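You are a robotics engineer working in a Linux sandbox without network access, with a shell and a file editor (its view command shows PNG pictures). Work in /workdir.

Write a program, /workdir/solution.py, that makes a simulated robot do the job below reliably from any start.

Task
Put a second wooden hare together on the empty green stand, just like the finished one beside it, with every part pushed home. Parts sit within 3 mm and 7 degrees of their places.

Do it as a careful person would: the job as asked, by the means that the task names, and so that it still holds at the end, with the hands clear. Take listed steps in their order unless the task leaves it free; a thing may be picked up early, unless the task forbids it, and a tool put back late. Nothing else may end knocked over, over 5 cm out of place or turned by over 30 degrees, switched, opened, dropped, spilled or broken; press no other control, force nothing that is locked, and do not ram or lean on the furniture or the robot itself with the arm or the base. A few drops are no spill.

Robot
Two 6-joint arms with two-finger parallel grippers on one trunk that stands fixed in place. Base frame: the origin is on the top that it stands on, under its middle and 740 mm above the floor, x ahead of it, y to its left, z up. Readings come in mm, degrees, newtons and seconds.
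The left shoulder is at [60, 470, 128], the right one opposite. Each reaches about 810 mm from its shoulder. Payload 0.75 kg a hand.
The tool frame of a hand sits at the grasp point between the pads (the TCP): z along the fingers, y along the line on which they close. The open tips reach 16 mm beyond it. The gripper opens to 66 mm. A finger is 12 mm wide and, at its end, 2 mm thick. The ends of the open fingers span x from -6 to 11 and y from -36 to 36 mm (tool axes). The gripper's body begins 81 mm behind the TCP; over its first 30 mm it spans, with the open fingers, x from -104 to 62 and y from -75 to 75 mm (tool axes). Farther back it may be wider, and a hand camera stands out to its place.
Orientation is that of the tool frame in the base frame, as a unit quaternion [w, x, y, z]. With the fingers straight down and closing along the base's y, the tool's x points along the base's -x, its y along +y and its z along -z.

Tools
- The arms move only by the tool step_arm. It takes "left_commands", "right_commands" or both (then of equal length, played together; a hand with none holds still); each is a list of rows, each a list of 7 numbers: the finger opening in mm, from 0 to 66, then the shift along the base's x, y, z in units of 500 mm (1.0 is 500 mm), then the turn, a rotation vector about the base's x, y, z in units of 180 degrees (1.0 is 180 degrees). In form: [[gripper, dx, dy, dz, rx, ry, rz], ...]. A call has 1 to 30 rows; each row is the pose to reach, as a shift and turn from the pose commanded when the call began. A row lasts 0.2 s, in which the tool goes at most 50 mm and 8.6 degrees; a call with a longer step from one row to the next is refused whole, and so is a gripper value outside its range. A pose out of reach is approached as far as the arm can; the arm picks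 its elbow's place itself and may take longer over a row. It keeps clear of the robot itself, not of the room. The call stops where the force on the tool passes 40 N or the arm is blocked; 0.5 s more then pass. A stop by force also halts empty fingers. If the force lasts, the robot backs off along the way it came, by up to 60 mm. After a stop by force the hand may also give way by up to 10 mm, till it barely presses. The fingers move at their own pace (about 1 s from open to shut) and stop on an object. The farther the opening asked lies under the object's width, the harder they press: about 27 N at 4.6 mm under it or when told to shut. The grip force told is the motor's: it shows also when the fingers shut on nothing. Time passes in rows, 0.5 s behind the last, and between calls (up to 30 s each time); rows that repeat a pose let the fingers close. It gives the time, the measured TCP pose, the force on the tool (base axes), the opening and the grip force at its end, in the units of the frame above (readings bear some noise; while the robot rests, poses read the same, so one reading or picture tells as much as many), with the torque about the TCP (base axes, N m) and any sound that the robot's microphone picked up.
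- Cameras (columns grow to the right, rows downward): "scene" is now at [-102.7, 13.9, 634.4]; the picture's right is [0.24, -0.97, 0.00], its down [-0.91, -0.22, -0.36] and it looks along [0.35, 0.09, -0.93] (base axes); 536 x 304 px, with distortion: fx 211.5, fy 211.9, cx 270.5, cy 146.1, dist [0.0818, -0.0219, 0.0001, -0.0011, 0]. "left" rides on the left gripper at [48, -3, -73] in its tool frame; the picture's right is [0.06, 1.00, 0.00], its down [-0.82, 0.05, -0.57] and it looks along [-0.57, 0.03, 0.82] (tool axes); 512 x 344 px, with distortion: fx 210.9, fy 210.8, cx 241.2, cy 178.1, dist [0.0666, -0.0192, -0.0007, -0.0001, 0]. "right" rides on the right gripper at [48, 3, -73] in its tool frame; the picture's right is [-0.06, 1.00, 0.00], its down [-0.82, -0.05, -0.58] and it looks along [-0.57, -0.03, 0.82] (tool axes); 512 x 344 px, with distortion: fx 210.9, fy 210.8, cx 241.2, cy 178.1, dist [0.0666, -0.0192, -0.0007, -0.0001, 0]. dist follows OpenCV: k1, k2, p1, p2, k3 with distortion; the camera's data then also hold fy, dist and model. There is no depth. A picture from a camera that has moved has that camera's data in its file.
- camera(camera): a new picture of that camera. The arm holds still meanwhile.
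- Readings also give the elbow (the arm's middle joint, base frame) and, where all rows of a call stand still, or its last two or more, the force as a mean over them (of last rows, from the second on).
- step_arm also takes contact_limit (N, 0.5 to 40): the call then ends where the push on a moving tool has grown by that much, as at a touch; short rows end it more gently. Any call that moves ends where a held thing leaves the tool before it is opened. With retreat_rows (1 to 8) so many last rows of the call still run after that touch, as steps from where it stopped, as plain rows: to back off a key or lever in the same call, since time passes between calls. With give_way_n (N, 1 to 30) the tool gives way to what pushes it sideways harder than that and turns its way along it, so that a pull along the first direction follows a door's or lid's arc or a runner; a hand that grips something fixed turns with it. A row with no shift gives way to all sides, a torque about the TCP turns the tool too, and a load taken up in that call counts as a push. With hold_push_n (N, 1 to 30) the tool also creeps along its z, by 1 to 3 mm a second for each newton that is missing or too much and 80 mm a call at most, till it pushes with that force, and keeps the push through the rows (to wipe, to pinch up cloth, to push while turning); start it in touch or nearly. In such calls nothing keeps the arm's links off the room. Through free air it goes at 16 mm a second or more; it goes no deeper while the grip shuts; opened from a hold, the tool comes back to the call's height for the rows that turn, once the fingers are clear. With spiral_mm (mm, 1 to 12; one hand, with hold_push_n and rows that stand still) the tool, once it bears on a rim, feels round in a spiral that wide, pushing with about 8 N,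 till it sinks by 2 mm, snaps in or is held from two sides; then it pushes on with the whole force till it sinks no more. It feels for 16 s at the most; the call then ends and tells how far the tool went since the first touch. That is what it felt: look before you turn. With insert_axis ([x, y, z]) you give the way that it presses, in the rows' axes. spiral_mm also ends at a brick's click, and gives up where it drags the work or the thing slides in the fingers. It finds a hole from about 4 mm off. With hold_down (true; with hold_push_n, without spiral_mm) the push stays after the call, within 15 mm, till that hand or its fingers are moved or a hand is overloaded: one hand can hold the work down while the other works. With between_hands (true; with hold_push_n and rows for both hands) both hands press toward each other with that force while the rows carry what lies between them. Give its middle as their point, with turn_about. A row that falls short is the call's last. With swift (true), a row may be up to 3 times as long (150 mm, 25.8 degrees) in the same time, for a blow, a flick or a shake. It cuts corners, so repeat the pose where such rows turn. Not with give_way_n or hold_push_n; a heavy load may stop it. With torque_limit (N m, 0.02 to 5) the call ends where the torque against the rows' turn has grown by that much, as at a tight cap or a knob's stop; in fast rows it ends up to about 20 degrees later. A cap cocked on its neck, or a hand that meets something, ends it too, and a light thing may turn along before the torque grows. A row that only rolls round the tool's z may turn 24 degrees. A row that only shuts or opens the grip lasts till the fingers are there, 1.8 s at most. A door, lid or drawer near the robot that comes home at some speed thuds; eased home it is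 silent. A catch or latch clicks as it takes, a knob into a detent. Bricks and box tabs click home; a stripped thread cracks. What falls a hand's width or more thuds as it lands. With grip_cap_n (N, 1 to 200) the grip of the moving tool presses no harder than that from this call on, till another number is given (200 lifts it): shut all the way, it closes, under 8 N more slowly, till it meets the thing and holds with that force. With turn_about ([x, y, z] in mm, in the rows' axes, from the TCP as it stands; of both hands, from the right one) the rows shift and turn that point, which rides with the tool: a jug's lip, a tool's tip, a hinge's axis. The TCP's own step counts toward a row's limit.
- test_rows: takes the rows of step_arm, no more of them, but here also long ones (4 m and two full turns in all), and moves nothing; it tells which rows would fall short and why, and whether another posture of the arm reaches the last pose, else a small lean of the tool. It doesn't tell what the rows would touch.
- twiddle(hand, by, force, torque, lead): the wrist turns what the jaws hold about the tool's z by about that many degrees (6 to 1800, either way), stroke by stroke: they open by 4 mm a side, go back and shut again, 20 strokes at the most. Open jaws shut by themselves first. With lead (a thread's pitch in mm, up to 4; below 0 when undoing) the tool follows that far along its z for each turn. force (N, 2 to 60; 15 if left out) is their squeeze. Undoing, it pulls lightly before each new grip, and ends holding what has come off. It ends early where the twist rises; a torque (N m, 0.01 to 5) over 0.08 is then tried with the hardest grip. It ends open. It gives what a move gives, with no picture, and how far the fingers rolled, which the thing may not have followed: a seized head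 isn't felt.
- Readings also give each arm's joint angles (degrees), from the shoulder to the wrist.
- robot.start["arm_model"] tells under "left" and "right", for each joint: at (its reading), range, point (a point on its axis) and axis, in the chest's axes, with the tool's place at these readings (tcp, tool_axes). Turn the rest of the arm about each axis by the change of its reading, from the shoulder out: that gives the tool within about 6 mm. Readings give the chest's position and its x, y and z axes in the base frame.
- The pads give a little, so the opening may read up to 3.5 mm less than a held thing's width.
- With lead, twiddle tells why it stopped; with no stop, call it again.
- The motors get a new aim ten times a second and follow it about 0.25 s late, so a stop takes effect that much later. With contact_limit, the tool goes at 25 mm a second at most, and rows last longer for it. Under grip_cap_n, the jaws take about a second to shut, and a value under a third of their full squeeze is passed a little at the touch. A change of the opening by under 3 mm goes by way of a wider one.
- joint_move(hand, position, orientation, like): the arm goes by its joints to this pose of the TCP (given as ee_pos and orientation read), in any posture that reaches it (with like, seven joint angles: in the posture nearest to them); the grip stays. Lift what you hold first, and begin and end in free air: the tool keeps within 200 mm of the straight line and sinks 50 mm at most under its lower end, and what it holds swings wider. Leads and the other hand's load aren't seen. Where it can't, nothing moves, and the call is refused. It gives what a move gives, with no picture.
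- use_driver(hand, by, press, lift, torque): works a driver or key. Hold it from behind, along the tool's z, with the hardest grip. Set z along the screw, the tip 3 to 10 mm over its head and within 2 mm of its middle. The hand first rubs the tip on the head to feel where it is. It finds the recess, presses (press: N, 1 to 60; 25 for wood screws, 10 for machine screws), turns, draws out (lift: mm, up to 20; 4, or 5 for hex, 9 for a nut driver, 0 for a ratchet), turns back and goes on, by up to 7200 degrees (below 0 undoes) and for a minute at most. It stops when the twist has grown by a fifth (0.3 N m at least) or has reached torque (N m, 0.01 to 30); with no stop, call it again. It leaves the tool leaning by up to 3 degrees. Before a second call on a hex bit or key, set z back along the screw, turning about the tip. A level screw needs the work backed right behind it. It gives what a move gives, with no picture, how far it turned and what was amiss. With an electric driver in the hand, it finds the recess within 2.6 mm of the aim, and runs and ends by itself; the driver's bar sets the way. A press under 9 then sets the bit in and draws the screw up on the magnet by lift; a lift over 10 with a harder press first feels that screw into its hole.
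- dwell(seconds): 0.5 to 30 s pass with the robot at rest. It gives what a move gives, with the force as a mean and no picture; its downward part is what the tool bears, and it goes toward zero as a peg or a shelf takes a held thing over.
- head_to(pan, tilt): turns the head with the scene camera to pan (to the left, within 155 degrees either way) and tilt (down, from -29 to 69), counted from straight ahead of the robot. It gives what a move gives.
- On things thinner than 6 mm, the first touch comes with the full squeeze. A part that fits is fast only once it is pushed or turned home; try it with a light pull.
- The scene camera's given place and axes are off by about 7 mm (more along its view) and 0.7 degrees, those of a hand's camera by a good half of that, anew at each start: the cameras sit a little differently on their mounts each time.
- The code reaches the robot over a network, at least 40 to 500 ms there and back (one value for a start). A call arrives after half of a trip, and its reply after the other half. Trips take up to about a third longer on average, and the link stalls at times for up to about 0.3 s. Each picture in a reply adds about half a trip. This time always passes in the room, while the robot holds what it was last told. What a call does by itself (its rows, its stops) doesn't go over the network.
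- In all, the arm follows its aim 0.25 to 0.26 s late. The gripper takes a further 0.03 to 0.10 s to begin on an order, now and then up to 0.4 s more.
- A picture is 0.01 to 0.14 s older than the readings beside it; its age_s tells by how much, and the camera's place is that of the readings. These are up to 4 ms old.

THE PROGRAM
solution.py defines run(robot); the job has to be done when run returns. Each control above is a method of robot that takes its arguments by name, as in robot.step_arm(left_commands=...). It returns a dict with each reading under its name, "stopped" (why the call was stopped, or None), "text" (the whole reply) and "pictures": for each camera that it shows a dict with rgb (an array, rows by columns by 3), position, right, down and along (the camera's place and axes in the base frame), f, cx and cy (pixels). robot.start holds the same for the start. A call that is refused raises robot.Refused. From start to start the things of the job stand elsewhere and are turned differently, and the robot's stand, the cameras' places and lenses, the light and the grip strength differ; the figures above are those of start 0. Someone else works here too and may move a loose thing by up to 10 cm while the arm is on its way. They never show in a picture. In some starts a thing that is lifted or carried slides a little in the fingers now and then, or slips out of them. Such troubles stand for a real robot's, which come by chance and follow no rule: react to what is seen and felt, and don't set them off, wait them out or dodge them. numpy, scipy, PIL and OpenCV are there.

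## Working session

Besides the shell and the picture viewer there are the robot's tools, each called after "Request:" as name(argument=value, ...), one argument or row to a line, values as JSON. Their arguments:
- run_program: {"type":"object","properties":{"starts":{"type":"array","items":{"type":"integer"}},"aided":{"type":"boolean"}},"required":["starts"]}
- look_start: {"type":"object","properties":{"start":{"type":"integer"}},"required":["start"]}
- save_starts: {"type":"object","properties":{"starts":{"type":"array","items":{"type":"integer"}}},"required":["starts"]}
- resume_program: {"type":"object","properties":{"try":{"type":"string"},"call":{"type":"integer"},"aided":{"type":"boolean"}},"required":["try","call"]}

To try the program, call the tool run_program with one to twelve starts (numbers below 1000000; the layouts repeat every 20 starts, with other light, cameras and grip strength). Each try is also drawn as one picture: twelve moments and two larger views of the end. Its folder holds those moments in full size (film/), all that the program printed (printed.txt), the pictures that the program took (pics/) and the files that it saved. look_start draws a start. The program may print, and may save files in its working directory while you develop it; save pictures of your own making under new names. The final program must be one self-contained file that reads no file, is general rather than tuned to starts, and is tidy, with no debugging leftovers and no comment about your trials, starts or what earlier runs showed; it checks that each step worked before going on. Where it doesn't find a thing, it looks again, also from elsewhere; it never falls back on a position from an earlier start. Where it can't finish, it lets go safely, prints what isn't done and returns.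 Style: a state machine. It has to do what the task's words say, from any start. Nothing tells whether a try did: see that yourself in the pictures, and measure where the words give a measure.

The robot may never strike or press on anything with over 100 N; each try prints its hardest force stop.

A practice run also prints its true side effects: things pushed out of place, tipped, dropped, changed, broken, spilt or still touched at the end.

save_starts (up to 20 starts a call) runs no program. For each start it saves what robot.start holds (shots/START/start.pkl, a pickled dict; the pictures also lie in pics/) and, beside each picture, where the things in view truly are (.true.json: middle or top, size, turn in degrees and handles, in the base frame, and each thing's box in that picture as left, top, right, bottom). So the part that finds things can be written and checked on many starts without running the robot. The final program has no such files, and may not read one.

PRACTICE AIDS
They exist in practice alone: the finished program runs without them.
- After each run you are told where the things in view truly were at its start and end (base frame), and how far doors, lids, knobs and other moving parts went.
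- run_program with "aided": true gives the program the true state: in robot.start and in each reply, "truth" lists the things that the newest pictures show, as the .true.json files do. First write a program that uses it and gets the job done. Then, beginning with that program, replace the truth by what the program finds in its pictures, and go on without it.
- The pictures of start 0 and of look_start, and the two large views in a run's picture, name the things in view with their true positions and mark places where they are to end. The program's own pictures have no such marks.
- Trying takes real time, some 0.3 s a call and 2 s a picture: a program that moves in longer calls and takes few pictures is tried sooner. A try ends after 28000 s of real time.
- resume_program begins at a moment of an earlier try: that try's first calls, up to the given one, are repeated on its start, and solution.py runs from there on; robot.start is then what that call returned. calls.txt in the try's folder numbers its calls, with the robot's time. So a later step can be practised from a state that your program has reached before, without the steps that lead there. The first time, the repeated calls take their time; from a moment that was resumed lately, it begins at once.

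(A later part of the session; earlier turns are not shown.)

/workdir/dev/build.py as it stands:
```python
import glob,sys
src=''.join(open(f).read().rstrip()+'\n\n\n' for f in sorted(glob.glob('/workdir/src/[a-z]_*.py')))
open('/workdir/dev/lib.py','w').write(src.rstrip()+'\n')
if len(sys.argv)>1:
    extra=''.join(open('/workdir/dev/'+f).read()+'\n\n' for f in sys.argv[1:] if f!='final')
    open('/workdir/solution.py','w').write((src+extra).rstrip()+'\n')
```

```bash
cd /workdir; cat src/f_room.py src/g_planner.py
```

```text
# ---------------------------------------------------------------- the room

# The table, and the space behind and beside the robot, which the arms stay out of.
BOUNDS = Shape([(piece, OAK) for piece in (
    box(-900, 900, -1200, 1200, -50, 0), box(-900, -230, -1200, 1200, 0, 900),
    box(-900, 900, 620, 1200, 0, 150), box(-900, 900, -1200, -620, 0, 150))])
BOUNDS.skin = np.zeros((0, 3))
# Views of a point: elevation, distance beyond the one that is wished for, and squint.
LOOKOUTS = [(30, 0, 27), (45, 0, 27), (60, 10, 27), (30, 35, 27), (45, 40, 27), (60, 50, 27), (75, 40, 27), (60, 110, 27),
            (80, 120, 27), *product((20, 32), (20, 50, 80, 120), (12,)), (45, 80, 12), (45, 120, 12)]


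@dataclass(eq=False)
class Part:
    kind: Kind
    pose: np.ndarray                # where it lies
    certainty: np.ndarray           # information matrix of that pose
    engaged: bool = False           # whether it sits in a slot or on a peg
    score: float = 1.0              # the best fit that it has given
    in_hand: np.ndarray = None      # while it is held: its pose in the hand's frame,
    width: float = 0.0              # the opening of the fingers,
    twists: np.ndarray = 0.0        # and for the egg, the votes for each twist of its peg

    @property
    def middle(self):
        return carry(self.pose, self.kind.shape.middle)


class Room:
    """What is known to stand where, and the ways that keep clear of it."""

    def __init__(self, arms):
        self.arms = arms
        self.stand = self.board = self.model = None
        self.loose, self.unknown = [], []
        self.fitted, self.hare = [], STAND

    def set_fitted(self, fitted):
        self.fitted, self.hare = fitted, assembly(fitted)

    def free_seats(self, kind):
        return [number for number in range(len(kind.seats)) if (kind, number) not in self.fitted]

    def found(self, kind, score=0.0):
        return [part for part in self.loose if part.kind is kind and part.score >= score]

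    def missing(self, score=0.0):
        """The kinds of which a part is needed but not yet found, with at least this score."""
        return [kind for kind in KINDS if len(self.found(kind, score)) < len(self.free_seats(kind))]

    def floor(self):
        return [(BOUNDS, np.eye(4))] + [(BOARD, self.board)] * (self.board is not None)

    def things(self, without=None):
        standing = [(self.hare, self.stand), (FINISHED_HARE, self.model)]
        standing += [(part.kind.shape, part.pose) for part in self.loose if part is not without and part.in_hand is None]
        return [thing for thing in standing if thing[1] is not None]

    def other(self, arm):
        return self.arms[self.arms[0] is arm]

    def fixtures(self):
        return [(TRUNK, np.eye(4))] + [(ARM_BASE, shift(*arm.shoulder[:2])) for arm in self.arms]

    def obstacles(self, without=None):
        unknown = [(UNKNOWN_PART, shift(*spot[:2])) for spot in self.unknown]
        return self.floor() + self.things(without) + self.fixtures() + unknown

    def support(self, points):
        """Height of the table, the board or the stand under each point."""
        def over(shape, pose):
            return (np.abs(carry(inverse(pose), points)[..., :2]) < shape.high[:2]).all(-1)

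        return np.maximum(over(BOARD, self.board) * BOARD_TOP, over(STAND, self.stand) * STAND_TOP)

    def laid(self, shape, pose):
        """A pose raised or lowered till the shape touches what is under it."""
        points = carry(pose, shape.skin)
        return shift(z=(self.support(points) - points[:, 2]).max()) @ pose

    def route(self, arm, goal, margin):
        """Postures that lead to the goal clear of everything, or None."""
        def raised(joints, height):
            hand = arm.hand_at(joints)
            inward = unit(np.r_[(arm.shoulder - hand[:3, 3])[:2], 0])
            for pull in range(0, 200, 20):
                lifted = arm.joints_for(shift(*(height * Z + pull * inward)) @ hand)
                if lifted[2] > 30:
                    lifted[5] = joints[5] if abs(lifted[5] - joints[5]) > 90 else lifted[5]
                    return lifted.clip(JOINT_RANGE[:, 0] + 3, JOINT_RANGE[:, 1] - 3)
            return joints

        def clear(a, b):
            sweep = np.abs(b - a) @ [9, 8, 7, 4, 4, 2]
            for share in np.random.default_rng(0).permutation(np.linspace(0, 1, int(sweep / 20) + 2)):
                shapes = arm.shapes(a + (b - a) * share, opening)
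                need = min(margin, *(gap + norm(difference(shapes[0][1], hand)[:3]) / 8 for hand, gap in ends))
                if clearance(shapes, obstacles, need) < need:
                    return False
            return True

        opening = max(arm.opening, arm.grip)
        obstacles = self.obstacles() + self.other(arm).shapes()
        ends = [(arm.hand_at(joints), clearance(arm.shapes(joints, opening), obstacles) - 2) for joints in (arm.joints, goal)]
        if ends[1][1] < -4:
            return None
        if clear(arm.joints, goal):
            return [goal]
        heights = (0, 40, 80, 130, 190, 250)
        ups = {h: raised(arm.joints, h) if h else arm.joints for h in heights}
        downs = {h: raised(goal, h) if h else goal for h in heights}
        can_rise = lru_cache(None)(lambda h: not h or clear(arm.joints, ups[h]))
        can_sink = lru_cache(None)(lambda h: not h or clear(downs[h], goal))
        for up, down in sorted(product(heights, heights), key=sum)[1:]:
            if can_rise(up) and can_sink(down) and clear(ups[up], downs[down]):
                return [ups[up]] * (up > 0) + [downs[down]] * (down > 0) + [goal]
        chance = np.random.default_rng(0)
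        for _ in range(100):
            via = arm.joints + (goal - arm.joints) * chance.random(6) + chance.normal([0, -12, -12, 0, 0, 0], 12)
            if arm.slack(via) > 3 and clear(arm.joints, via) and clear(via, goal):
                return [via, goal]
        return None

    def go(self, arm, goal, *margins):
        """Brings an arm to a posture, keeping the first of these margins that it can."""
        routes = (self.route(arm, goal, margin) for margin in margins if arm.slack(goal) > 0)
        route = next(filter(None, routes), None)
        if route is None:
            raise Blocked("no clear way")
        arm.follow(route, settle=2)
        if norm(difference(arm.hand, arm.hand_at(goal))[:3]) > 25:
            raise Blocked("the arm fell short")

    def park(self, arm):
        if np.abs(arm.joints - arm.rest).max() > 4:
            self.go(arm, arm.rest, 30, 18, 10, 4)

    def park_both(self):
        """Parks the arms, first the one that has a wide way out."""
        for arm in sorted(self.arms, key=lambda arm: (self.route(arm, arm.rest, 30) is None, -arm.hand[2, 3])):
            self.park(arm)

    def travel(self, arm, hand, margin=18.0):
        """Parks the other arm and brings this one to a pose of the hand."""
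        self.park(self.other(arm))
        self.go(arm, arm.joints_for(hand), margin, 0.6 * margin)

    def hidden(self, point, eye, others):
        """Whether one of these things stands between an eye and a point."""
        for shape, pose in others:
            back = inverse(pose)
            if any(ray_depth(piece, carry(back, eye), carry(back, [point]))[0] < 0.9 for piece in shape.pieces):
                return True
        return False

    def lookouts(self, arms, point, eyes, others, distance, elevation, busy=()):
        """Arms and postures for a close look at a point: first those that add most to the views from these eyes."""
        options, obstacles = [], self.obstacles() + list(busy)
        for arm, azimuth, (slope, extra, squint) in product(arms, range(0, 360, 20), LOOKOUTS):
            hand = arm.viewpoint(point, azimuth, slope, distance + extra, squint)
            joints, eye = arm.joints_for(hand), carry(hand, inverse(arm.camera_to_hand)[:3, 3])
            if arm.slack(joints) > 5:
                apart = [angle_between((eye - point) * [1, 1, 0.4], (earlier - point) * [1, 1, 0.4]) for earlier in eyes]
                apart = min([70] + apart + [180 - angle for angle in apart])
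                cost = extra / 30 + abs(slope - elevation) / 25 - apart / 12 + np.abs(joints - arm.joints).max() / 120
                options.append((cost, arm, joints, eye))
        for _, arm, joints, eye in sorted(options, key=itemgetter(0)):
            if not self.hidden(point, eye, others) and clearance(arm.shapes(joints, MAX_OPENING), obstacles, 18) >= 18:
                yield arm, joints
# ---------------------------------------------------------------- choosing grasps

APPROACH = 45.0
HOVER = 20.0
# Costs of setting a part down for a new grip: once, and of having to do so a second and a third time.
DETOUR, SECOND_DETOUR, THIRD_DETOUR = 8.0, 30.0, 60.0


def cheapest(options, bound, cost, limit=np.inf):
    """The least cost under limit and its option, given a quick lower bound of the cost."""
    best = np.inf, None
    for least, option in sorted(((bound(*option), option) for option in options), key=itemgetter(0)):
        if least >= min(limit, best[0]):
            break
        price = cost(*option)
        if price < min(limit, best[0]):
            best = price, option
    return best


class Planner:
    """Works out how to take up one part and where to bring it: to a seat, or to a spot for a new grip."""

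    def __init__(self, room, part, spots=(), setbacks=(), due=True):
        self.room, self.part, self.kind, self.setbacks, self.due = room, part, part.kind, setbacks, due
        self.obstacles = room.obstacles(part)
        self.holds = list(product(room.arms, self.kind.grasps))
        self.targets = [(number, spin) for number in room.free_seats(self.kind) for spin in spins(self.kind.turns)]
        self.stopovers = [(room.laid(self.kind.shape, shift(*spot) @ spin @ resting(self.kind.shape, up)), cost)
                          for up, cost in self.kind.rests if np.isfinite(cost) for spot in spots for spin in spins(12)]
        for name in ("taking", "seat_bound", "seating", "onward_bound", "onward"):
            setattr(self, name, lru_cache(None)(getattr(self, name)))

    def awkwardness(self, arm, hand, *more):
        """The cost of having the hand at these poses, which lie close together; inf where it cannot be."""
        if hand[2, 2] > -0.4:
            return np.inf
        postures = [arm.joints_for(pose) for pose in (hand, *more)]
        slack = min(arm.slack(joints) for joints in postures)
        if slack < 3 or np.ptp(postures, axis=0).max() > 90:
            return np.inf
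        misses = [difference(hand, tried) / [30, 30, 30, 20, 20, 20] for which, tried in self.setbacks if which is arm]
        return max(0, 1 - slack / 20) * 2 + sum(12 * np.exp(-miss @ miss) for miss in misses)

    def tightness(self, arm, hand, opening, obstacles):
        """The cost of coming to a pose along the fingers, between these things. An arm shies from its own base."""
        as_read = hand @ inverse(arm.tool(arm.joints_for(hand)) @ TOOL_TO_HAND)
        floor, gap, berth = clearance(hand_shapes(hand, opening), obstacles[:2], 2), 8.0, 32.0
        for back in (0, 15, APPROACH):
            shapes = arm.shapes(arm.joints_for(hand @ shift(z=-back)), opening)[:4]
            gap = min(gap, clearance(shapes[:1], obstacles[2:], 8), clearance(shapes[1:], obstacles, 14) - 6,
                      clearance(shapes, [(TRUNK, as_read)], 8))
            berth = min(berth, clearance(shapes, [(ARM_BASE, shift(*arm.shoulder[:2]))], 32))
        return np.inf if min(gap, floor) < -2 else (1 - gap / 8) ** 2 * 4 + max(0, 1 - floor) * 4 + 3 * (32 - berth)

    def handling(self, arm, grasp, pose):
        """The cost and the finger opening for taking the part from a pose, or for leaving it there."""
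        hand = pose @ grasp.hand
        cost = self.awkwardness(arm, hand, hand @ shift(z=-APPROACH), shift(z=30) @ hand)
        best = np.inf, 0
        for spare, extra in ((18, 0), (11, 0.6), (7, 1.5)) if np.isfinite(cost) else ():
            if best[0] > extra:
                opening = min(grasp.width + spare, MAX_OPENING)
                best = min(best, (self.tightness(arm, hand, opening, self.obstacles) + extra, opening))
        return cost + best[0], best[1]

    def taking(self, arm, grasp):
        return self.handling(arm, grasp, self.part.pose)

    def seated(self, number, spin):
        return self.room.stand @ self.kind.seats[number] @ spin

    def fitting(self, arm, grasp, pose):
        """The cost of bringing the part into this seated pose."""
        hand = pose @ grasp.hand
        hover = pose @ shift(*-(self.kind.travel + HOVER) * self.kind.way) @ grasp.hand
        cost = self.awkwardness(arm, hand, hover, hand @ shift(z=-APPROACH))
        if np.isinf(cost):
            return cost
        hare = [(self.room.hare, self.room.stand)]
        shut, opened = hand_shapes(hand, grasp.width), hand_shapes(hand, grasp.width + 5)
        gap = min(clearance([shut[0], opened[0]], hare, 2), clearance(opened[1:], hare, 8) - 5)
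        others = [thing for thing in self.obstacles if thing[0] is not self.room.hare]
        cost += max(0, 65 - arm.joints_for(hand)[2]) / 10
        return cost + self.tightness(arm, hand, grasp.width + 5, others) + (np.inf if gap < -1 else max(0, 1 - gap) * 3)

    def seat_bound(self, arm, grasp):
        return min(self.awkwardness(arm, self.seated(*target) @ grasp.hand) for target in self.targets)

    def seating(self, arm, grasp):
        """The cost of the best seat for this grasp, and that seat's number and spin."""
        return cheapest(self.targets, lambda *target: self.awkwardness(arm, self.seated(*target) @ grasp.hand),
                        lambda *target: self.fitting(arm, grasp, self.seated(*target)))

    def direct(self):
        """The cost of the best way straight to a seat, and its arm and grasp."""
        def bound(arm, grasp):
            return grasp.cost + self.seat_bound(arm, grasp) + self.awkwardness(arm, self.part.pose @ grasp.hand)

        def cost(arm, grasp):
            seat = self.seating(arm, grasp)[0]
            return seat if np.isinf(seat) else seat + grasp.cost + self.taking(arm, grasp)[0]

        return cheapest(self.holds, bound, cost)

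    @cached_property
    def upright_holds(self):
        """The holds in which the part can be turned upright, each with the cost of getting it into a seat."""
        return [(arm, grasp, grasp.cost + min(self.seating(arm, grasp)[0], SECOND_DETOUR))
                for arm, grasp in self.holds if np.isfinite(self.seat_bound(arm, grasp))]

    def onward_bound(self, stop):
        pose = self.stopovers[stop][0]
        return min([THIRD_DETOUR] + [rest + self.awkwardness(arm, pose @ grasp.hand) for arm, grasp, rest in self.upright_holds])

    def onward(self, stop):
        """The cost of the way on from a stopover."""
        pose = self.stopovers[stop][0]
        return min(THIRD_DETOUR, cheapest(self.upright_holds, lambda arm, grasp, rest: rest + self.awkwardness(arm, pose @ grasp.hand),
                                          lambda arm, grasp, rest: rest + self.handling(arm, grasp, pose)[0], THIRD_DETOUR)[0])

    def detour(self, holds, limit):
        """The cost of the best way over a stopover for holds (arm, grasp, cost so far), and the hold and the stop."""
        def bound(arm, grasp, spent, stop):
            pose, risk = self.stopovers[stop]
            cost = spent + DETOUR + risk + self.awkwardness(arm, pose @ grasp.hand)
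            return cost + self.onward_bound(stop) if cost < limit else np.inf

        def cost(arm, grasp, spent, stop):
            pose, risk = self.stopovers[stop]
            cost = spent + DETOUR + risk + self.handling(arm, grasp, pose)[0]
            return cost + self.onward(stop) if cost < limit else np.inf

        return cheapest([(*hold, stop) for hold in holds for stop in range(len(self.stopovers))], bound, cost, limit)

    def boxed_in(self):
        """Whether the hare will be in the way of taking up the part, once it has grown up to the part's turn."""
        hare = assembly([(kind, number) for kind in KINDS[:KINDS.index(self.kind) + 1] for number in range(len(kind.seats))][:-1])
        grown = Planner(self.room, self.part)
        grown.obstacles.append((hare, self.room.stand))
        return all(grown.taking(*hold)[0] > 10 for hold in self.holds)

    def first_grip(self):
        """The arm, the grasp and the opening with which to take up the part, or None."""
        cost, hold = self.direct() if self.due else (np.inf, None)
        if cost > DETOUR + 2:
            holds = [(arm, grasp, grasp.cost / 2 + self.taking(arm, grasp)[0]) for arm, grasp in self.holds]
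            holds = sorted((hold for hold in holds if np.isfinite(hold[2])), key=itemgetter(2))
            hold = self.detour(holds[:40], cost)[1] or hold
        return hold and (*hold[:2], self.taking(*hold[:2])[1])

    def destination(self, arm, planned, may_fit):
        """For the part as it sits in this hand: a seat's number and spin, or else a pose to set it down in."""
        grasp = Grasp(inverse(self.part.in_hand), self.part.width, 0)
        if norm(difference(grasp.hand, planned.hand) / [4, 4, 4, 8, 8, 8]) < 1:
            grasp = planned
        cost, target = self.seating(arm, grasp) if may_fit and self.due else (np.inf, None)
        choice = self.detour([(arm, grasp, 0)], cost)[1] if cost > DETOUR + 4 else None
        return (None, self.stopovers[choice[-1]][0]) if choice else (target, None)
```

```bash
cd /workdir; cat src/a_geometry.py; cat src/d_vision.py | cut -c1-170 | awk 'length>0' | head -330; cat dev/fake.py
```

```text
"""Puts the second wooden hare together on the empty green stand.

Lengths are in mm, angles in degrees, and poses are 4 x 4 matrices in the base frame.
"""
import copy
from collections import Counter, namedtuple
from dataclasses import dataclass
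from functools import cached_property, lru_cache
from itertools import islice, product
from operator import itemgetter

import cv2
import numpy as np
from scipy.interpolate import CubicSpline
from scipy.linalg import block_diag
from scipy.ndimage import gaussian_filter, gaussian_filter1d, maximum_filter, uniform_filter1d
from scipy.optimize import least_squares
from scipy.spatial import ConvexHull
from scipy.spatial.transform import Rotation
from scipy.special import softmax

# ---------------------------------------------------------------- geometry

X, Y, Z = np.eye(3)


def shift(x=0.0, y=0.0, z=0.0):
    pose = np.eye(4)
    pose[:3, 3] = x, y, z
    return pose


def turn(axis, degrees):
    pose = np.eye(4)
    pose[:3, :3] = cv2.Rodrigues(np.asarray(axis, float) * np.radians(degrees))[0]
    return pose


def frame(rotation, origin):
    pose = shift(*origin)
    pose[:3, :3] = rotation
    return pose


def inverse(pose):
    return frame(pose[:3, :3].T, -pose[:3, :3].T @ pose[:3, 3])


def carry(pose, points):
    return np.asarray(points) @ pose[:3, :3].T + pose[:3, 3]


def rotation_vector(matrix):
    return Rotation.from_matrix(matrix[:3, :3]).as_rotvec(degrees=True)


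def nudge(pose, step, pivot=(0, 0, 0)):
    """The pose shifted by step[:3] and turned by step[3:] about a point of its own."""
    rotation = turn(step[3:], 1)[:3, :3] @ pose[:3, :3]
    return frame(rotation, carry(pose, pivot) + step[:3] - rotation @ pivot)


def difference(pose, other, pivot=(0, 0, 0)):
    """The step that nudges other into pose."""
    return np.r_[carry(pose, pivot) - carry(other, pivot), rotation_vector(pose @ inverse(other))]


def norm(vectors):
    return np.linalg.norm(vectors, axis=-1)


def unit(vectors):
    return vectors / np.maximum(norm(vectors), 1e-9)[..., None]


def angle_between(a, b):
    return np.degrees(np.arccos(np.clip(unit(a) @ unit(b), -1, 1)))


def heading(pose):
    return np.degrees(np.arctan2(pose[1, 0], pose[0, 0]))


def levelled(pose):
    return shift(*pose[:2, 3]) @ turn(Z, heading(pose))


def upright(pose, pivot):
    """The pose without its tilt, which is taken out about a point of its own."""
    return nudge(pose, difference(levelled(pose), pose) * [0, 0, 0, 1, 1, 1], pivot)
# ---------------------------------------------------------------- vision
Outline = namedtuple("Outline", "points pixels normals inner outer ends")
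Fit = namedtuple("Fit", "pose score information count")
BOARD_TINT = np.array([0.08, 0.12])
# A small network that tells paints apart. Each row is a unit: the weights of its five colour terms, then its vote for each paint.
PAINT_WEIGHTS = np.array([
    [-0.48, 0.30, 0.65, 0.48, -0.33, 1.28, -0.65, -0.13, 0.12, -0.88, -2.23, 4.24, -1.86, -1.59, 1.74, -0.04],
    [3.19, -2.48, -2.42, -0.35, 0.05, 0.96, 0.63, 0.51, -1.80, 1.30, -0.64, -0.54, -0.73, 0.08, 2.69, -2.45],
    [0.58, 2.15, -1.27, 0.35, -1.39, -0.21, -0.12, -0.06, 0.24, -0.80, -0.44, -0.98, 0.19, -0.08, 0.62, 1.65],
    [2.33, -4.56, 2.17, 0.09, -0.11, -0.49, -0.45, -1.47, 1.55, 0.11, -0.61, -0.84, -1.37, 0.39, 0.96, 2.21],
    [-1.47, 1.98, -1.23, 0.64, 0.39, -0.60, 1.72, 0.12, -0.07, -0.69, -1.52, 0.07, 1.86, 0.79, -1.30, -0.38],
    [-1.87, 1.16, 0.71, -0.06, -0.15, 0.88, 1.22, 1.36, 0.97, 1.10, -0.41, -3.72, 0.36, -1.65, 1.17, -1.28],
    [-1.96, 3.96, 3.29, -0.26, 0.26, -0.36, 1.32, 0.19, -0.60, -0.60, -0.84, -1.57, 1.09, -0.27, 1.52, 0.12],
    [3.11, -1.40, 0.05, 0.52, -0.01, 1.55, -1.94, 1.13, 0.79, 1.68, 0.44, -1.88, 1.33, -0.01, -1.45, -1.66],
    [0.49, 1.63, -0.38, -0.12, 0.11, -2.87, -0.06, 0.59, -0.24, 0.22, -1.48, 2.42, -2.39, 2.82, -0.18, 1.17],
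    [-0.01, -0.13, -1.39, -0.68, -0.33, 0.03, -1.67, -1.19, -0.09, -0.74, 1.13, 0.32, 0.03, 2.37, -1.17, 0.96],
    [-0.19, 0.18, 0.02, -0.46, -0.46, -0.91, 0.76, 0.71, -0.40, 0.19, -1.03, 2.99, -0.50, 2.02, -1.84, -2.00],
    [-0.46, -0.22, 1.10, -0.38, 0.44, 1.31, -1.07, 0.84, 0.81, -1.13, -1.55, 0.61, -2.12, 2.47, -0.22, 0.04]], np.float32)
class Picture:
    """A camera picture with its lens and pose, the shapes that ride with the camera, and those that stood by."""
    def __init__(self, data, tint=BOARD_TINT):
        self.image = data["rgb"].astype(np.float32)
        self.size = np.array(self.image.shape[1::-1])
        self.focus = np.array([data["f"], data.get("fy", data["f"])])
        self.centre = np.array([data["cx"], data["cy"]])
        self.lens = data.get("dist", np.zeros(5))
        axes = Rotation.from_matrix(np.c_[data["right"], data["down"], data["along"]])
        self.pose = frame(axes.as_matrix(), data["position"])
        self.arm, self.riders, self.bystanders = None, [], []
        self.balance(tint)
    def colours(self):
        """Red against green, green against blue, and brightness, all as logarithms."""
        red, green, blue = np.log(cv2.GaussianBlur(self.image, (0, 0), 0.6) + 8).transpose(2, 0, 1)
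        return red - green, green - blue, (red + green + blue) / 3
    def balance(self, tint):
        """Works out how likely each paint is at each pixel, from 0 to 255, given the tint that the grey board has."""
        a, b, light = self.colours()
        cast = np.float32(tint - BOARD_TINT)
        local = light - cv2.blur(light, (55, 55))
        terms = np.array([np.ones_like(a), (a - cast[0]) * 4, (b - cast[1]) * 4, (light - 4.4) * 1.5, local * 3])
        units = np.tanh(np.tensordot(PAINT_WEIGHTS[:, :5], terms, 1))
        self.paints = np.uint8(255 * softmax(np.tensordot(PAINT_WEIGHTS[:, 5:].T, units, 1), axis=0))
    def project(self, points):
        """Pixels of points given in the camera's frame."""
        k1, k2, p1, p2, k3 = self.lens
        x, y = points[..., 0] / points[..., 2], points[..., 1] / points[..., 2]
        r = np.minimum(x * x + y * y, 2.6)
        gain = 1 + r * (k1 + r * (k2 + r * k3))
        u = x * gain + 2 * p1 * x * y + p2 * (r + 2 * x * x)
        v = y * gain + p1 * (r + 2 * y * y) + 2 * p2 * x * y
        return np.stack([u, v], -1) * self.focus + self.centre
    def pixels(self, points):
        local = carry(inverse(self.pose), points)
        local[..., 2] = np.maximum(local[..., 2], 5)
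        return self.project(local)
    def rays(self, pixels):
        pixels = np.asarray(pixels, float)
        rays = np.concatenate([(pixels - self.centre) / self.focus, np.ones_like(pixels[..., :1])], -1)
        for _ in range(6):
            rays[..., :2] -= (self.project(rays) - pixels) / self.focus
        return rays @ self.pose[:3, :3].T
    def on_level(self, pixels, z):
        rays, eye = self.rays(pixels), self.pose[:3, 3]
        return eye + rays * (z - eye[2]) / np.minimum(rays[..., 2:], -1e-3)
    def blockers(self):
        """The parts of the robot that may hide something."""
        return [(shape, self.pose @ pose) for shape, pose in self.riders] + self.bystanders
    def holds(self, pixels, margin=3):
        return ((pixels > margin) & (pixels < self.size - 1 - margin)).all(-1)
def sample(image, pixels):
    pixels = pixels.astype(np.float32)
    return cv2.remap(image, pixels[..., 0], pixels[..., 1], cv2.INTER_CUBIC, borderMode=cv2.BORDER_REPLICATE)
def ray_depth(piece, eye, targets):
    """Where the rays from eye enter a convex piece: 1 is at the target, inf is a miss."""
    result = np.full(len(targets), np.inf)
    rays = targets - eye
    near = norm(np.cross(unit(rays), piece.middle - eye)) < piece.radius
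    if near.any():
        slope = rays[near] @ piece.planes[:, :3].T
        where = -(piece.planes[:, :3] @ eye + piece.planes[:, 3]) / np.where(slope == 0, 1e-9, slope)
        first = np.where(slope < 0, where, -np.inf).max(1)
        last = np.where(slope >= 0, where, np.inf).min(1)
        result[near] = np.where((first < last) & (last > 0), first, np.inf)
    return result
def walk(corners, local, pixels, usable, spacing):
    """Even samples round a loop: its two corners, the blend of them and the outward normal."""
    following = np.roll(corners, -1)
    a, b = pixels[corners], pixels[following]
    lengths = norm(b - a) + 1e-9
    marks = np.r_[0, np.cumsum(lengths)]
    count = int(min(marks[-1] / spacing, 400)) + 1
    along = (np.arange(count) + 0.5) * marks[-1] / count
    side = np.searchsorted(marks, along) - 1
    share = (along - marks[side]) / lengths[side]
    first, second = corners[side], following[side]
    blend = share * local[first, 2] / (share * local[first, 2] + (1 - share) * local[second, 2])
    winding = np.sign(np.sum(a[:, 0] * b[:, 1] - a[:, 1] * b[:, 0]))
    normals = (b - a)[side, ::-1] * [winding, -winding] / lengths[side, None]
    return np.c_[first, second, blend, normals][usable[first] & usable[second] & (marks[-1] > 6)]
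def outline(picture, shape, pose, others=(), spacing=2.0):
    """Samples on those edges of the shape that the picture should show."""
    to_camera = inverse(picture.pose) @ pose
    eye = inverse(to_camera)[:3, 3]
    local = carry(to_camera, shape.points)
    usable = local[:, 2] > 8
    local[:, 2] = np.maximum(local[:, 2], 8)
    pixels = picture.project(local)
    flat = (local[:, :2] / local[:, 2:]).astype(np.float32)
    loops = []
    for index, piece in enumerate(shape.pieces):
        hull = cv2.convexHull(flat[piece.corners], returnPoints=False)[:, 0]
        loops.append((piece.corners[hull], index, piece.paint, -1))
    for mark in shape.marks:
        facing = np.sum(unit(eye - shape.points[mark.corners]) * mark.normals, 1) > 0.25
        usable[mark.corners] &= facing
        if facing.any():
            loops.append((mark.corners, mark.piece, mark.paint, shape.pieces[mark.piece].paint))
    rows = [walk(loop[0], local, pixels, usable, spacing) for loop in loops]
    owner, inner, outer = np.repeat([loop[1:] for loop in loops], [len(r) for r in rows], 0).T
    rows = np.vstack(rows)
    ends, blend, normals = rows[:, :2].astype(int), rows[:, 2:3], rows[:, 3:]
    points = shape.points[ends[:, 0]] * (1 - blend) + shape.points[ends[:, 1]] * blend
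    local = carry(to_camera, points)
    pixels = picture.project(local)
    keep = picture.holds(pixels) & (norm(local[:, :2]) < 1.5 * local[:, 2])
    beside = carry(picture.pose, local + level(normals, 0) * local[:, 2:] * 0.8 / picture.focus[0])
    limit = 1 - 1.5 / norm(local)
    behind = np.where(outer >= 0, -np.inf, np.inf)
    for number, (thing, place) in enumerate([(shape, pose), *others, *picture.blockers()]):
        if number and thing is shape and place is pose:
            continue
        back = inverse(place)
        eye, targets = carry(back, picture.pose[:3, 3]), carry(back, beside)
        if not np.any(norm(np.cross(unit(targets - eye), thing.middle - eye)) < thing.radius):
            continue
        for index, piece in enumerate(thing.pieces):
            depth = ray_depth(piece, eye, targets)
            if number == 0:
                depth[owner == index] = np.inf
            keep &= depth > limit
            nearer = depth < behind
            behind[nearer], outer[nearer] = depth[nearer], piece.paint
    keep &= outer != inner
    return Outline(points[keep], pixels[keep], normals[keep], inner[keep], outer[keep], rows[keep, :3])
def find_edges(picture, edges, reach):
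    """How far outside each sample the picture's edge lies, and how convincing it is."""
    steps = np.arange(-reach - 3, reach + 3.01, 0.5)
    across = edges.pixels[:, None] + steps[:, None] * edges.normals[:, None]
    tangents = edges.normals[:, None, ::-1] * [1, -1]
    colours = sum(sample(picture.image, across + k * tangents) for k in (-0.8, 0, 0.8)) / 3
    slope = 2 * norm(gaussian_filter1d(colours, 1.2, axis=1, order=1))
    contrast = slope / (gaussian_filter1d(colours.mean(2), 2, axis=1) + 25)
    inside = np.zeros(slope.shape)
    for paints, weight in ((edges.inner, 1.0), (edges.outer, -0.7)):
        for paint in np.unique(paints[paints >= 0]):
            inside[paints == paint] += weight / 255 * sample(picture.paints[paint], across[paints == paint])
    inside = uniform_filter1d(inside, 4, axis=1)
    quality = np.zeros(slope.shape)
    quality[:, 4:-4] = np.clip(0.2 + inside[:, :-8] - inside[:, 8:], 0.02, 1)
    quality[:, 1:-1] *= (slope[:, 1:-1] > slope[:, :-2]) & (slope[:, 1:-1] >= slope[:, 2:])
    quality *= contrast / (contrast + 0.08) * (np.abs(steps) <= reach)
    best = np.argmax(quality * np.exp(-0.5 * (steps / reach) ** 2), 1).clip(1, len(steps) - 2)
    before, peak, after = (slope[np.arange(len(best)), best + k] for k in (-1, 0, 1))
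    fine = np.clip((before - after) / np.minimum(before - 2 * peak + after, -1e-6), -2, 2)
    return steps[best] + fine / 4, quality[np.arange(len(best)), best]
def leverage(picture, edges, pose, pivot):
    """Pixels by which each edge sample moves outward for each component of a nudge."""
    points = carry(pose, edges.points)
    local = carry(inverse(picture.pose), points)
    normals = edges.normals * picture.focus
    pull = np.c_[normals, -np.sum(normals * local[:, :2], 1) / local[:, 2]] / local[:, 2:]
    pull = pull @ picture.pose[:3, :3].T
    return np.c_[pull, np.radians(np.cross(points - carry(pose, pivot), pull))]
def stiffness(spread, axes=np.eye(4)):
    """Information matrix of a pose known to within spread, along and about the given axes."""
    basis = np.kron(np.eye(2), axes[:3, :3])
    return basis @ np.diag(np.array(spread, float) ** -2) @ basis.T
def loosened(information, spread):
    """What is left of an information matrix under a further doubt of this spread."""
    return np.linalg.inv(np.linalg.inv(information) + np.diag(np.square(spread)))
def doubt(picture, reference):
    """Information matrix of a picture's pose against that of another: nearby postures agree best."""
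    same_arm = picture.arm is not None and picture.arm is reference.arm
    spread = min(1.8, 0.05 + 0.015 * np.abs(picture.joints - reference.joints).sum()) if same_arm else 1.8
    return stiffness(spread * np.array([1, 1, 1, 0.2, 0.2, 0.2]))
def fit_together(pictures, guesses, others=(), reaches=(6, 4, 2.5, 1.5), adjust=False):
    """Draws the edges of some shapes onto those of the pictures.
    A guess is a shape, a pose and a prior that holds it near that pose. The last picture is taken to be
    where it says; the others may be a little off, and with adjust their poses are corrected.
    """
    shapes, expected, priors = zip(*guesses)
    count, pivot = len(shapes), carry(expected[0], shapes[0].middle)
    prior = block_diag(*priors, *(doubt(picture, pictures[-1]) for picture in pictures[:-1]))
    state, poses = np.zeros((count + len(pictures), 6)), list(expected)
    for reach in reaches:
        rows = []
        for slot, picture in enumerate(pictures, count):
            error = nudge(np.eye(4), state[slot], pivot)
            placed = [(shape, error @ pose) for shape, pose in zip(shapes, poses)]
            for index, (shape, pose) in enumerate(placed):
                edges = outline(picture, shape, pose, [*placed, *others])
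                lever = np.zeros((len(edges.points), *state.shape))
                if len(lever):
                    lever[:, index] = leverage(picture, edges, pose, shape.middle)
                    lever[:, slot] = leverage(picture, edges, pose, carry(inverse(pose), pivot))
                    rows.append(np.c_[lever[:, :-1].reshape(len(lever), -1), *find_edges(picture, edges, reach),
                                      np.full(len(lever), index)])
        if sum(map(len, rows)) < 12:
            return [Fit(pose, 0.0, prior, 0) for _, pose, prior in guesses]
        rows = np.vstack(rows)
        lever, (offsets, quality, owner) = rows[:, :-3], rows[:, -3:].T
        step, scale = np.zeros(len(prior)), max(0.35, reach / 4)
        for power in (1, 1, 2, 2, 2):
            weights = quality / (1 + ((offsets - lever @ step) / scale) ** 2) ** power / (2 * scale) ** 2
            information = lever.T @ (lever * weights[:, None])
            step = np.linalg.solve(information + prior, lever.T @ (weights * offsets) - prior @ state[:-1].ravel())
        state[:-1] += step.reshape(-1, 6)
        poses = [nudge(pose, change, shape.middle) for pose, change, shape in zip(expected, state, shapes)]
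    for picture, error in zip(pictures, state[count:]) if adjust else ():
        picture.pose = inverse(nudge(np.eye(4), error, pivot)) @ picture.pose
    merit = quality * np.exp(-0.5 * ((offsets - lever @ step) / 0.7) ** 2)
    counts = np.bincount(owner.astype(int), minlength=count)
    return [Fit(poses[k], merit[owner == k].sum() / max(counts[k], 1), (information + prior)[6 * k:, 6 * k:][:6, :6], counts[k])
            for k in range(count)]
def fit(pictures, shape, pose, prior, others=(), reaches=(6, 4, 2.5, 1.5)):
    return fit_together(pictures, [(shape, pose, prior)], others, reaches)[0]
def best_fit(pictures, shape, poses, prior, others=(), reaches=(6, 4, 2.5, 1.5, 1.5)):
    return max((fit(pictures, shape, pose, prior, others, reaches) for pose in poses), key=evidence)
def evidence(found):
    """Edges that were found count for a fit, and edges that are missing against it."""
    return found.count * (found.score - 0.25)
def grid(reach, step):
    """Level offsets within reach."""
    steps = np.arange(-(reach // step), reach // step + 1) * step
    offsets = level(np.stack(np.meshgrid(steps, steps), -1).reshape(-1, 2), 0)
    return offsets[norm(offsets) <= reach]
def cloud(reach, step):
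    """Offsets within reach, in all directions."""
    offsets = np.vstack([grid(reach, step) + k * step * Z for k in range(-int(reach / step), int(reach / step) + 1)])
    return offsets[norm(offsets) <= reach]
def slide(pictures, shape, pose, offsets, others=(), band=2.0):
    """Shifts a pose to where the paints change across its outline as they should. Returns merit and pose."""
    middle = carry(pose, shape.middle)
    merit = np.zeros(len(offsets))
    for picture in pictures:
        edges = outline(picture, shape, pose, others, 3.0)
        moved = picture.pixels(carry(pose, edges.points) + offsets[:, None])
        depth = max(1.2, band * picture.focus[0] / norm(middle - picture.pose[:3, 3]))
        for side in (1, -1):
            u, v = (moved - side * depth * edges.normals).round().clip(0, picture.size - 1).astype(int).transpose(2, 0, 1)
            merit += side / 255 * picture.paints[edges.inner, v, u].sum(1)
        merit -= 0.25 * len(edges.inner)
    return merit.max(), shift(*offsets[merit.argmax()]) @ pose
def shortlist(pictures, shape, poses, offsets, count, others=(), band=2.0):
    """Those poses that match the paints best, each slid to its best offset."""
    ranked = sorted((slide(pictures, shape, pose, offsets, others, band) for pose in poses), key=itemgetter(0), reverse=True)
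    return [pose for _, pose in ranked[:count]]
def board_tint(pictures, board):
    """The tint with which a camera shows the grey board."""
    spots = carry(board, grid(330, 15) * [0.25, 1, 0] + [0, 0, BOARD_TOP])
    tints = []
    for picture in pictures:
        pixels = picture.pixels(spots)
        u, v = pixels[picture.holds(pixels)].astype(int).T
        a, b, light = (colour[v, u] for colour in picture.colours())
        tints.append(np.c_[a, b][(light > 4.4) & (np.abs(a - BOARD_TINT[0]) < 0.2)])
    tints = np.vstack(tints)
    return np.median(tints, 0) if len(tints) > 50 else BOARD_TINT
def triangulate(pictures, paint, near, size):
    """The point in space, near a given one, at which all pictures show a patch of this paint and size."""
    points = near + np.vstack([grid(40, 4) + height * Z for height in range(-12, 70, 4)])
    votes = 1
    for picture in pictures:
        blur = size / 2 * picture.focus[0] / norm(near - picture.pose[:3, 3])
        votes = votes * sample(gaussian_filter(np.float32(picture.paints[paint]), blur), picture.pixels(points)[None])[0]
    return points[votes.argmax()]
def cover(picture, things):
    """A mask of the pixels that these things take up, leaving out flat ground."""
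    mask = np.zeros(picture.image.shape[:2], np.uint8)
    for shape, pose in things:
        points = carry(pose, shape.points)
        pixels, ahead = picture.pixels(points).clip(-9000, 9000), carry(inverse(picture.pose), points)[:, 2] > 5
        for piece in shape.pieces:
            if piece.paint not in (GREEN, GREY) and ahead[piece.corners].any():
                cv2.fillConvexPoly(mask, cv2.convexHull(np.int32(pixels[piece.corners].round())), 1)
    return mask
def vote(pictures, paints, points, known):
    """For each paint, how much of it the pictures show at each point of a field, where no known thing is in the way."""
    votes, voters = 0, 0.3
    for picture in pictures:
        pixels = picture.pixels(points)
        free = 1 - cv2.dilate(cover(picture, known + picture.blockers()), np.ones((5, 5)))
        weight = picture.holds(pixels) * sample(np.float32(free), pixels).clip(0, 1)
        votes = votes + weight / 255 * np.array([sample(picture.paints[paint], pixels) for paint in paints])
        voters = voters + weight
    return votes / voters
"""Offline smoke test: python fake.py LAYOUT [slip=CALL] ; runs /workdir/solution.py (dev build) on a crude kinematic fake in /tmp/fake_LAYOUT"""
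import sys,os,pickle,json,importlib.util
n=int(sys.argv[1]); OPT=dict(a.split('=') for a in sys.argv[2:])
os.makedirs(f'/workdir/runs/fake_start{n}',exist_ok=True); os.chdir(f'/workdir/runs/fake_start{n}')
import sim; from sim import *
spec=importlib.util.spec_from_file_location('sol','/workdir/solution.py'); sol=importlib.util.module_from_spec(spec); spec.loader.exec_module(sol)
COL=np.array([[58, 103, 51], [127, 47, 43], [95, 64, 43], [190, 156, 66], [191, 188, 188], [84, 90, 101], [30, 28, 20], [144, 94, 105], [36, 35, 34], [116, 118, 101], [146, 125, 97]],float)
rng=np.random.default_rng(n)
class Fake:
    class Refused(Exception): pass
    def __init__(s):
        s.start=FakeRobot(n).start; s.room=make_room(n); s.t=0; s.calls=0
        for p in s.room.loose: p.pose=p.pose if p.kind is EAR else s.room.laid(p.kind.shape,p.pose)
        for p in s.room.loose:
            if p.kind is EAR: p.pose=min((s.room.board@k for k in RACK_SLOTS),key=lambda T:norm(T[:3,3]-p.pose[:3,3]))
        s.arms={a.side:a for a in s.room.arms}
        for a in s.room.arms: a.read(s.start); a.cmd=a.tool(a.joints-a.sag(a.joints)); a.held=None; a.f=np.zeros(3)
        s.head=Picture(s.start['pictures']['scene']).pose; s.pan=s.start['head pan, tilt'][0]; s.head0=(s.head,s.pan)
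    def reply(s,stopped=None):
        r=dict(stopped=stopped,text='',time=s.t)
        for k,a in s.arms.items():
            T=a.tool(a.joints); r[k+'_ee_pos']=T[:3,3]; r[k+'_orientation']=np.roll(Rotation.from_matrix(T[:3,:3]).as_quat(),1)
            r[k+'_joint angles']=np.insert(a.joints,2,0); r[k+'_gripper_width']=a.opening; r[k+'_force']=a.f
        return r
    def seat(s,p):
        for seat in p.kind.seats:
            for sp in spins(p.kind.turns):
                T=s.room.stand@seat@sp; d=difference(p.pose,T); way=T[:3,:3]@p.kind.way; out=-d[:3]@way
                if out<p.kind.travel and norm(np.cross(d[:3],way))<12 and norm(d[3:])<46: yield T,way,out,norm(np.cross(d[:3],way))<1.3 and norm(d[3:])<4
    def step_arm(s,**k):
        s.calls+=1; stopped=None
        for side,a in s.arms.items():
            rows=k.get(side+'_commands')
            if not rows: continue
            assert len(rows)<=30; last=np.zeros(6); c0=a.cmd; s.t+=.7+.2*len(rows)
            for r in rows:
                d=np.r_[np.array(r[1:4])*500,np.array(r[4:])*180]; e=difference(nudge(c0,d),nudge(c0,last)); last=d
                if norm(e[:3])>50 or norm(e[3:])>8.6 or np.isnan(d).any(): raise s.Refused('row too long')
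                a.cmd=nudge(c0,d); q=a.solve(a.cmd); q=q+a.sag(q)
                if not np.isnan(q).any(): a.joints=np.clip(a.joints,q-.85*a.play(a.joints),q+.85*a.play(a.joints))
            a.f=np.zeros(3); p=a.held
            if p:
                p.pose=a.hand@p.grip; push=(s.room.laid(p.kind.shape,p.pose)[2,3]-p.pose[2,3])*Z; fits=list(s.seat(p))
                if fits:
                    T,way,out,ok=max(fits,key=lambda f:f[3]); p.inside=ok or getattr(p,'inside',False); push=way*min(0,out-(0 if p.inside else p.kind.travel-.7))
                else: p.inside=False; push=push*(push[2]>0)
                if norm(push)>0: a.joints=a.joints_for(shift(*push)@a.hand); a.f=push*1.4; p.pose=a.hand@p.grip
                if s.calls>=int(OPT.get('slip',1e9)) and p.pose[2,3]>100 and not fits:
                    OPT.pop('slip'); up=p.kind.rests[int(OPT.get('rest',-1))][0]; p.pose=s.room.laid(p.kind.shape,shift(330,-90)@turn(Z,rng.uniform(0,360))@resting(p.kind.shape,up)); a.held=None; stopped='the held thing left the tool'
            g=rows[-1][0]
            if a.held and g>a.opening:
                p=a.held; a.held=None; fits=[f for f in s.seat(p) if p.inside]
                if fits: p.pose=fits[0][0]@shift(*-p.kind.way*(2 if p.kind is ARM else 0))
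                else:
                    up=max((u for u,_ in p.kind.rests),key=lambda u:(p.pose[:3,:3]@unit(u))[2]); tilt=Rotation.align_vectors([Z],[p.pose[:3,:3]@unit(up)])[0].as_rotvec(degrees=True)
                    p.pose=s.room.laid(p.kind.shape,nudge(p.pose,np.r_[0,0,0,tilt],p.kind.shape.middle))
            if not a.held and g<a.opening:
                for p in s.room.loose:
                    L=carry(inverse(a.hand)@p.pose,p.kind.shape.skin); L=L[(np.abs(L[:,0])<8)&(L[:,2]<2)&(L[:,2]>-25)]
                    if len(L)>2 and np.abs(L[:,1]).max()<a.opening/2 and np.ptp(L[:,1])>g:
                        a.held=p; p.grip=shift(y=-(L[:,1].max()+L[:,1].min())/2)@inverse(a.hand)@p.pose; a.opening=np.ptp(L[:,1])-.8; p.inside=False; break
            if not a.held: a.opening=g
            if g==0 and not a.held:
                for p in s.room.loose:
                    if p.kind is ARM and clearance(a.shapes()[:1],[(ARM.shape,p.pose)])<.5:
                        for T,*_ in s.seat(p): p.pose=T
        return s.reply(stopped)
    def head_to(s,pan,tilt): s.head=turn(Z,pan-s.head0[1])@s.head0[0]; return s.reply()
    def camera(s,camera):
        d=dict(s.start['pictures'][camera]); p=Picture(d); p.pose=s.head if camera=='scene' else s.arms[camera].camera_at(s.arms[camera].joints); eye=p.pose[:3,3]
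        H,W=d['rgb'].shape[:2]; im=np.zeros((H*3,W*3,3),np.uint8); im[:]=COL[OAK]; items=[]
        things=[(BOARD,s.room.board),(STAND,s.room.stand),(FINISHED_HARE,s.room.model)]+[(q.kind.shape,q.pose) for q in s.room.loose]
        for a in s.room.arms: things+=a.shapes()[:2 if a.side==camera else 4]
        for sh,T in things:
            P=carry(T,sh.points)
            for i,pc in enumerate(sh.pieces):
                Q=P[pc.corners]; rank=(0 if pc.paint==GREY else 1 if pc.paint==GREEN else 2,-norm(carry(T,pc.middle)-eye)-(15 if pc.paint==WOOD else 0))
                marks=[(P[m.corners],m.paint) for m in sh.marks if m.piece==i and np.mean(np.sum(unit(eye-P[m.corners])*(m.normals@T[:3,:3].T),1))>.1]
                if pc.paint==GREY: Q=carry(T,level(grid(345,5)[:,:2].clip([-95,-330],[95,330]),6))
                items.append((rank,[(Q,pc.paint)]+marks))
        for _,polys in sorted(items,key=itemgetter(0)):
            for Q,paint in polys:
                Q=Q[carry(inverse(p.pose),Q)[:,2]>5]
                if len(Q)>2: cv2.fillConvexPoly(im,cv2.convexHull(np.int32((p.pixels(Q).clip(-3000,3000)*3+1)*8)),tuple(COL[paint]),shift=3)
        d['rgb']=(cv2.GaussianBlur(cv2.resize(im,(W,H),interpolation=cv2.INTER_AREA),(0,0),.7)+rng.normal(0,2,(H,W,3))).clip(0,255).astype(np.uint8)
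        d.update(position=eye,right=p.pose[:3,0],down=p.pose[:3,1],along=p.pose[:3,2]); s.t+=.3
        return dict(stopped=None,text='',pictures={camera:d})
f=Fake(); sol.run(f)
print('layout',n,'calls',f.calls,'t',round(f.t),'unseated',[p.kind.name for p in f.room.loose if not any(x[2]<1 and x[3] for x in f.seat(p))])
```

```bash
cd /workdir/dev; export OMP_NUM_THREADS=1; python build.py hooks.py x3.py; python -m pyflakes lib.py 2>/dev/null | head; (timeout 560 python fake.py 14 > /tmp/f14.log 2>&1 &) ; timeout 560 python fake.py 9 slip=150 > /tmp/f9.log 2>&1; tail -3 /tmp/f14.log /tmp/f9.log; grep -E "^\[[0-9]+\] (==|PRINT|Trace)" ../runs/fake_start14/log.txt | awk '{printf "%s %s %s; ", $1,$3,$6}' ; echo; echo; grep -E "^\[[0-9]+\] (==|PRINT|Trace)" ../runs/fake_start9/log.txt | awk '{printf "%s %s %s; ", $1,$3,$6}'
```

```text
[0] survey ; [93] choose ; [97] pick feet; [109] carry feet; [109] approach feet; [111] post_watcher feet; [115] line_up feet; [118] enter feet; [131] push_home feet; [144] check feet; [146] choose ; [151] pick egg; [163] carry egg; [163] approach egg; [164] post_watcher egg; [168] line_up egg; [171] enter egg; [184] push_home egg; [192] check egg; [194] choose ; [200] pick body; [211] carry body; [211] approach body; [212] post_watcher body; [216] line_up body; [219] enter body; [232] push_home body; [242] check body; [244] choose ; [250] pick arm; [261] carry arm; [261] approach arm; [262] post_watcher arm; [266] line_up arm; [269] enter arm; [286] push_home arm; [296] check arm; [298] choose ; [303] pick arm; [314] carry arm; [314] approach arm; [316] post_watcher arm; [320] line_up arm; [323] enter arm; [338] push_home arm; [350] check arm; [352] choose ; [357] pick collar; [368] carry collar; [368] approach collar; [369] post_watcher collar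; [373] line_up collar; [376] enter collar; [389] push_home collar; [400] check collar; [402] choose ; [407] pick head; [419] carry head; [419] approach head; [421] post_watcher head; [425] line_up head; [428] enter head; [441] push_home head; [450] check head; [452] choose ; [457] pick ear; [472] carry ear; [472] approach ear; [473] post_watcher ear; [477] line_up ear; [480] enter ear; [493] push_home ear; [502] check ear; [504] choose ; [509] pick ear; [524] carry ear; [524] approach ear; [525] post_watcher ear; [529] line_up ear; [532] enter ear; [546] push_home ear; [555] check ear; [557] choose ; [557] review ; [570] press ear; [581] press ear; [594] press ear; [594] choose ; [594] review ; [607] finish ; [608] The complete.; 

[0] survey ; [92] choose ; [96] pick feet; [107] carry feet; [107] approach feet; [108] post_watcher feet; [112] line_up feet; [115] enter feet; [128] push_home feet; [141] check feet; [143] choose ; [148] pick egg; [160] carry egg; [160] approach egg; [162] post_watcher egg; [166] line_up egg; [169] enter egg; [181] push_home egg; [190] check egg; [192] choose ; [197] pick body; [209] carry body; [209] approach body; [211] post_watcher body; [214] line_up body; [217] enter body; [229] push_home body; [240] check body; [242] choose ; [248] pick arm; [260] carry arm; [260] approach arm; [261] post_watcher arm; [264] line_up arm; [267] enter arm; [284] push_home arm; [299] check arm; [301] choose ; [305] pick arm; [316] carry arm; [316] approach arm; [318] post_watcher arm; [322] line_up arm; [325] enter arm; [341] push_home arm; [352] check arm; [354] choose ; [359] pick collar; [370] carry collar; [370] approach collar; [371] Setback: slipped; [371] recover collar; [371] save_slip collar; [372] recover collar; [373] choose ; [381] pick collar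; [393] carry collar; [393] approach collar; [394] post_watcher collar; [398] line_up collar; [401] enter collar; [414] push_home collar; [426] check collar; [428] choose ; [433] pick head; [444] carry head; [444] approach head; [445] post_watcher head; [448] line_up head; [451] enter head; [465] push_home head; [472] check head; [474] examine head; [480] press head; [480] choose ; [530] examine head; [535] press head; [535] choose ; [601] examine head; [606] press head; [606] choose ; [662] examine head; [667] press head; [667] choose ; tail: option used in invalid context -- 3
```

```bash
cd /workdir/dev; pkill -f fake.py; rm -rf src_036; cp -r ../src src_036; grep -n "truth" hooks.py x3.py | cut -c1-120; df -h /workdir | tail -1; free -m
```

```text
hooks.py:8:    def __init__(s,robot): s._r=robot; s.start=robot.start; s.Refused=robot.Refused; s.truth=None; s.camera_n
hooks.py:13:            if name=='step_arm': MOVES.append((NCALL[0],k,{a:b for a,b in r.items() if a not in('text','pict
hooks.py:17:            if name=='camera': s.truth=r.get('truth'); s.camera_name=k['camera']
hooks.py:23:    SAVED.append(dict(rgb=cv2.imencode('.png',data['rgb'])[1],focus=self.focus,centre=self.centre,lens=self.
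x3.py:54:wrap(Finder,'see_peg',lambda s,r,b,dt,pics,egg,o: log(f'   peg {heading(inverse(b)@egg.pose):.1f} {BEST[-1].sco
/dev/vda        252G  8.0G   74G  10% /
               total        used        free      shared  buff/cache   available
Mem:            3984         358        3440          13         436        3626
Swap:              0           0           0
```

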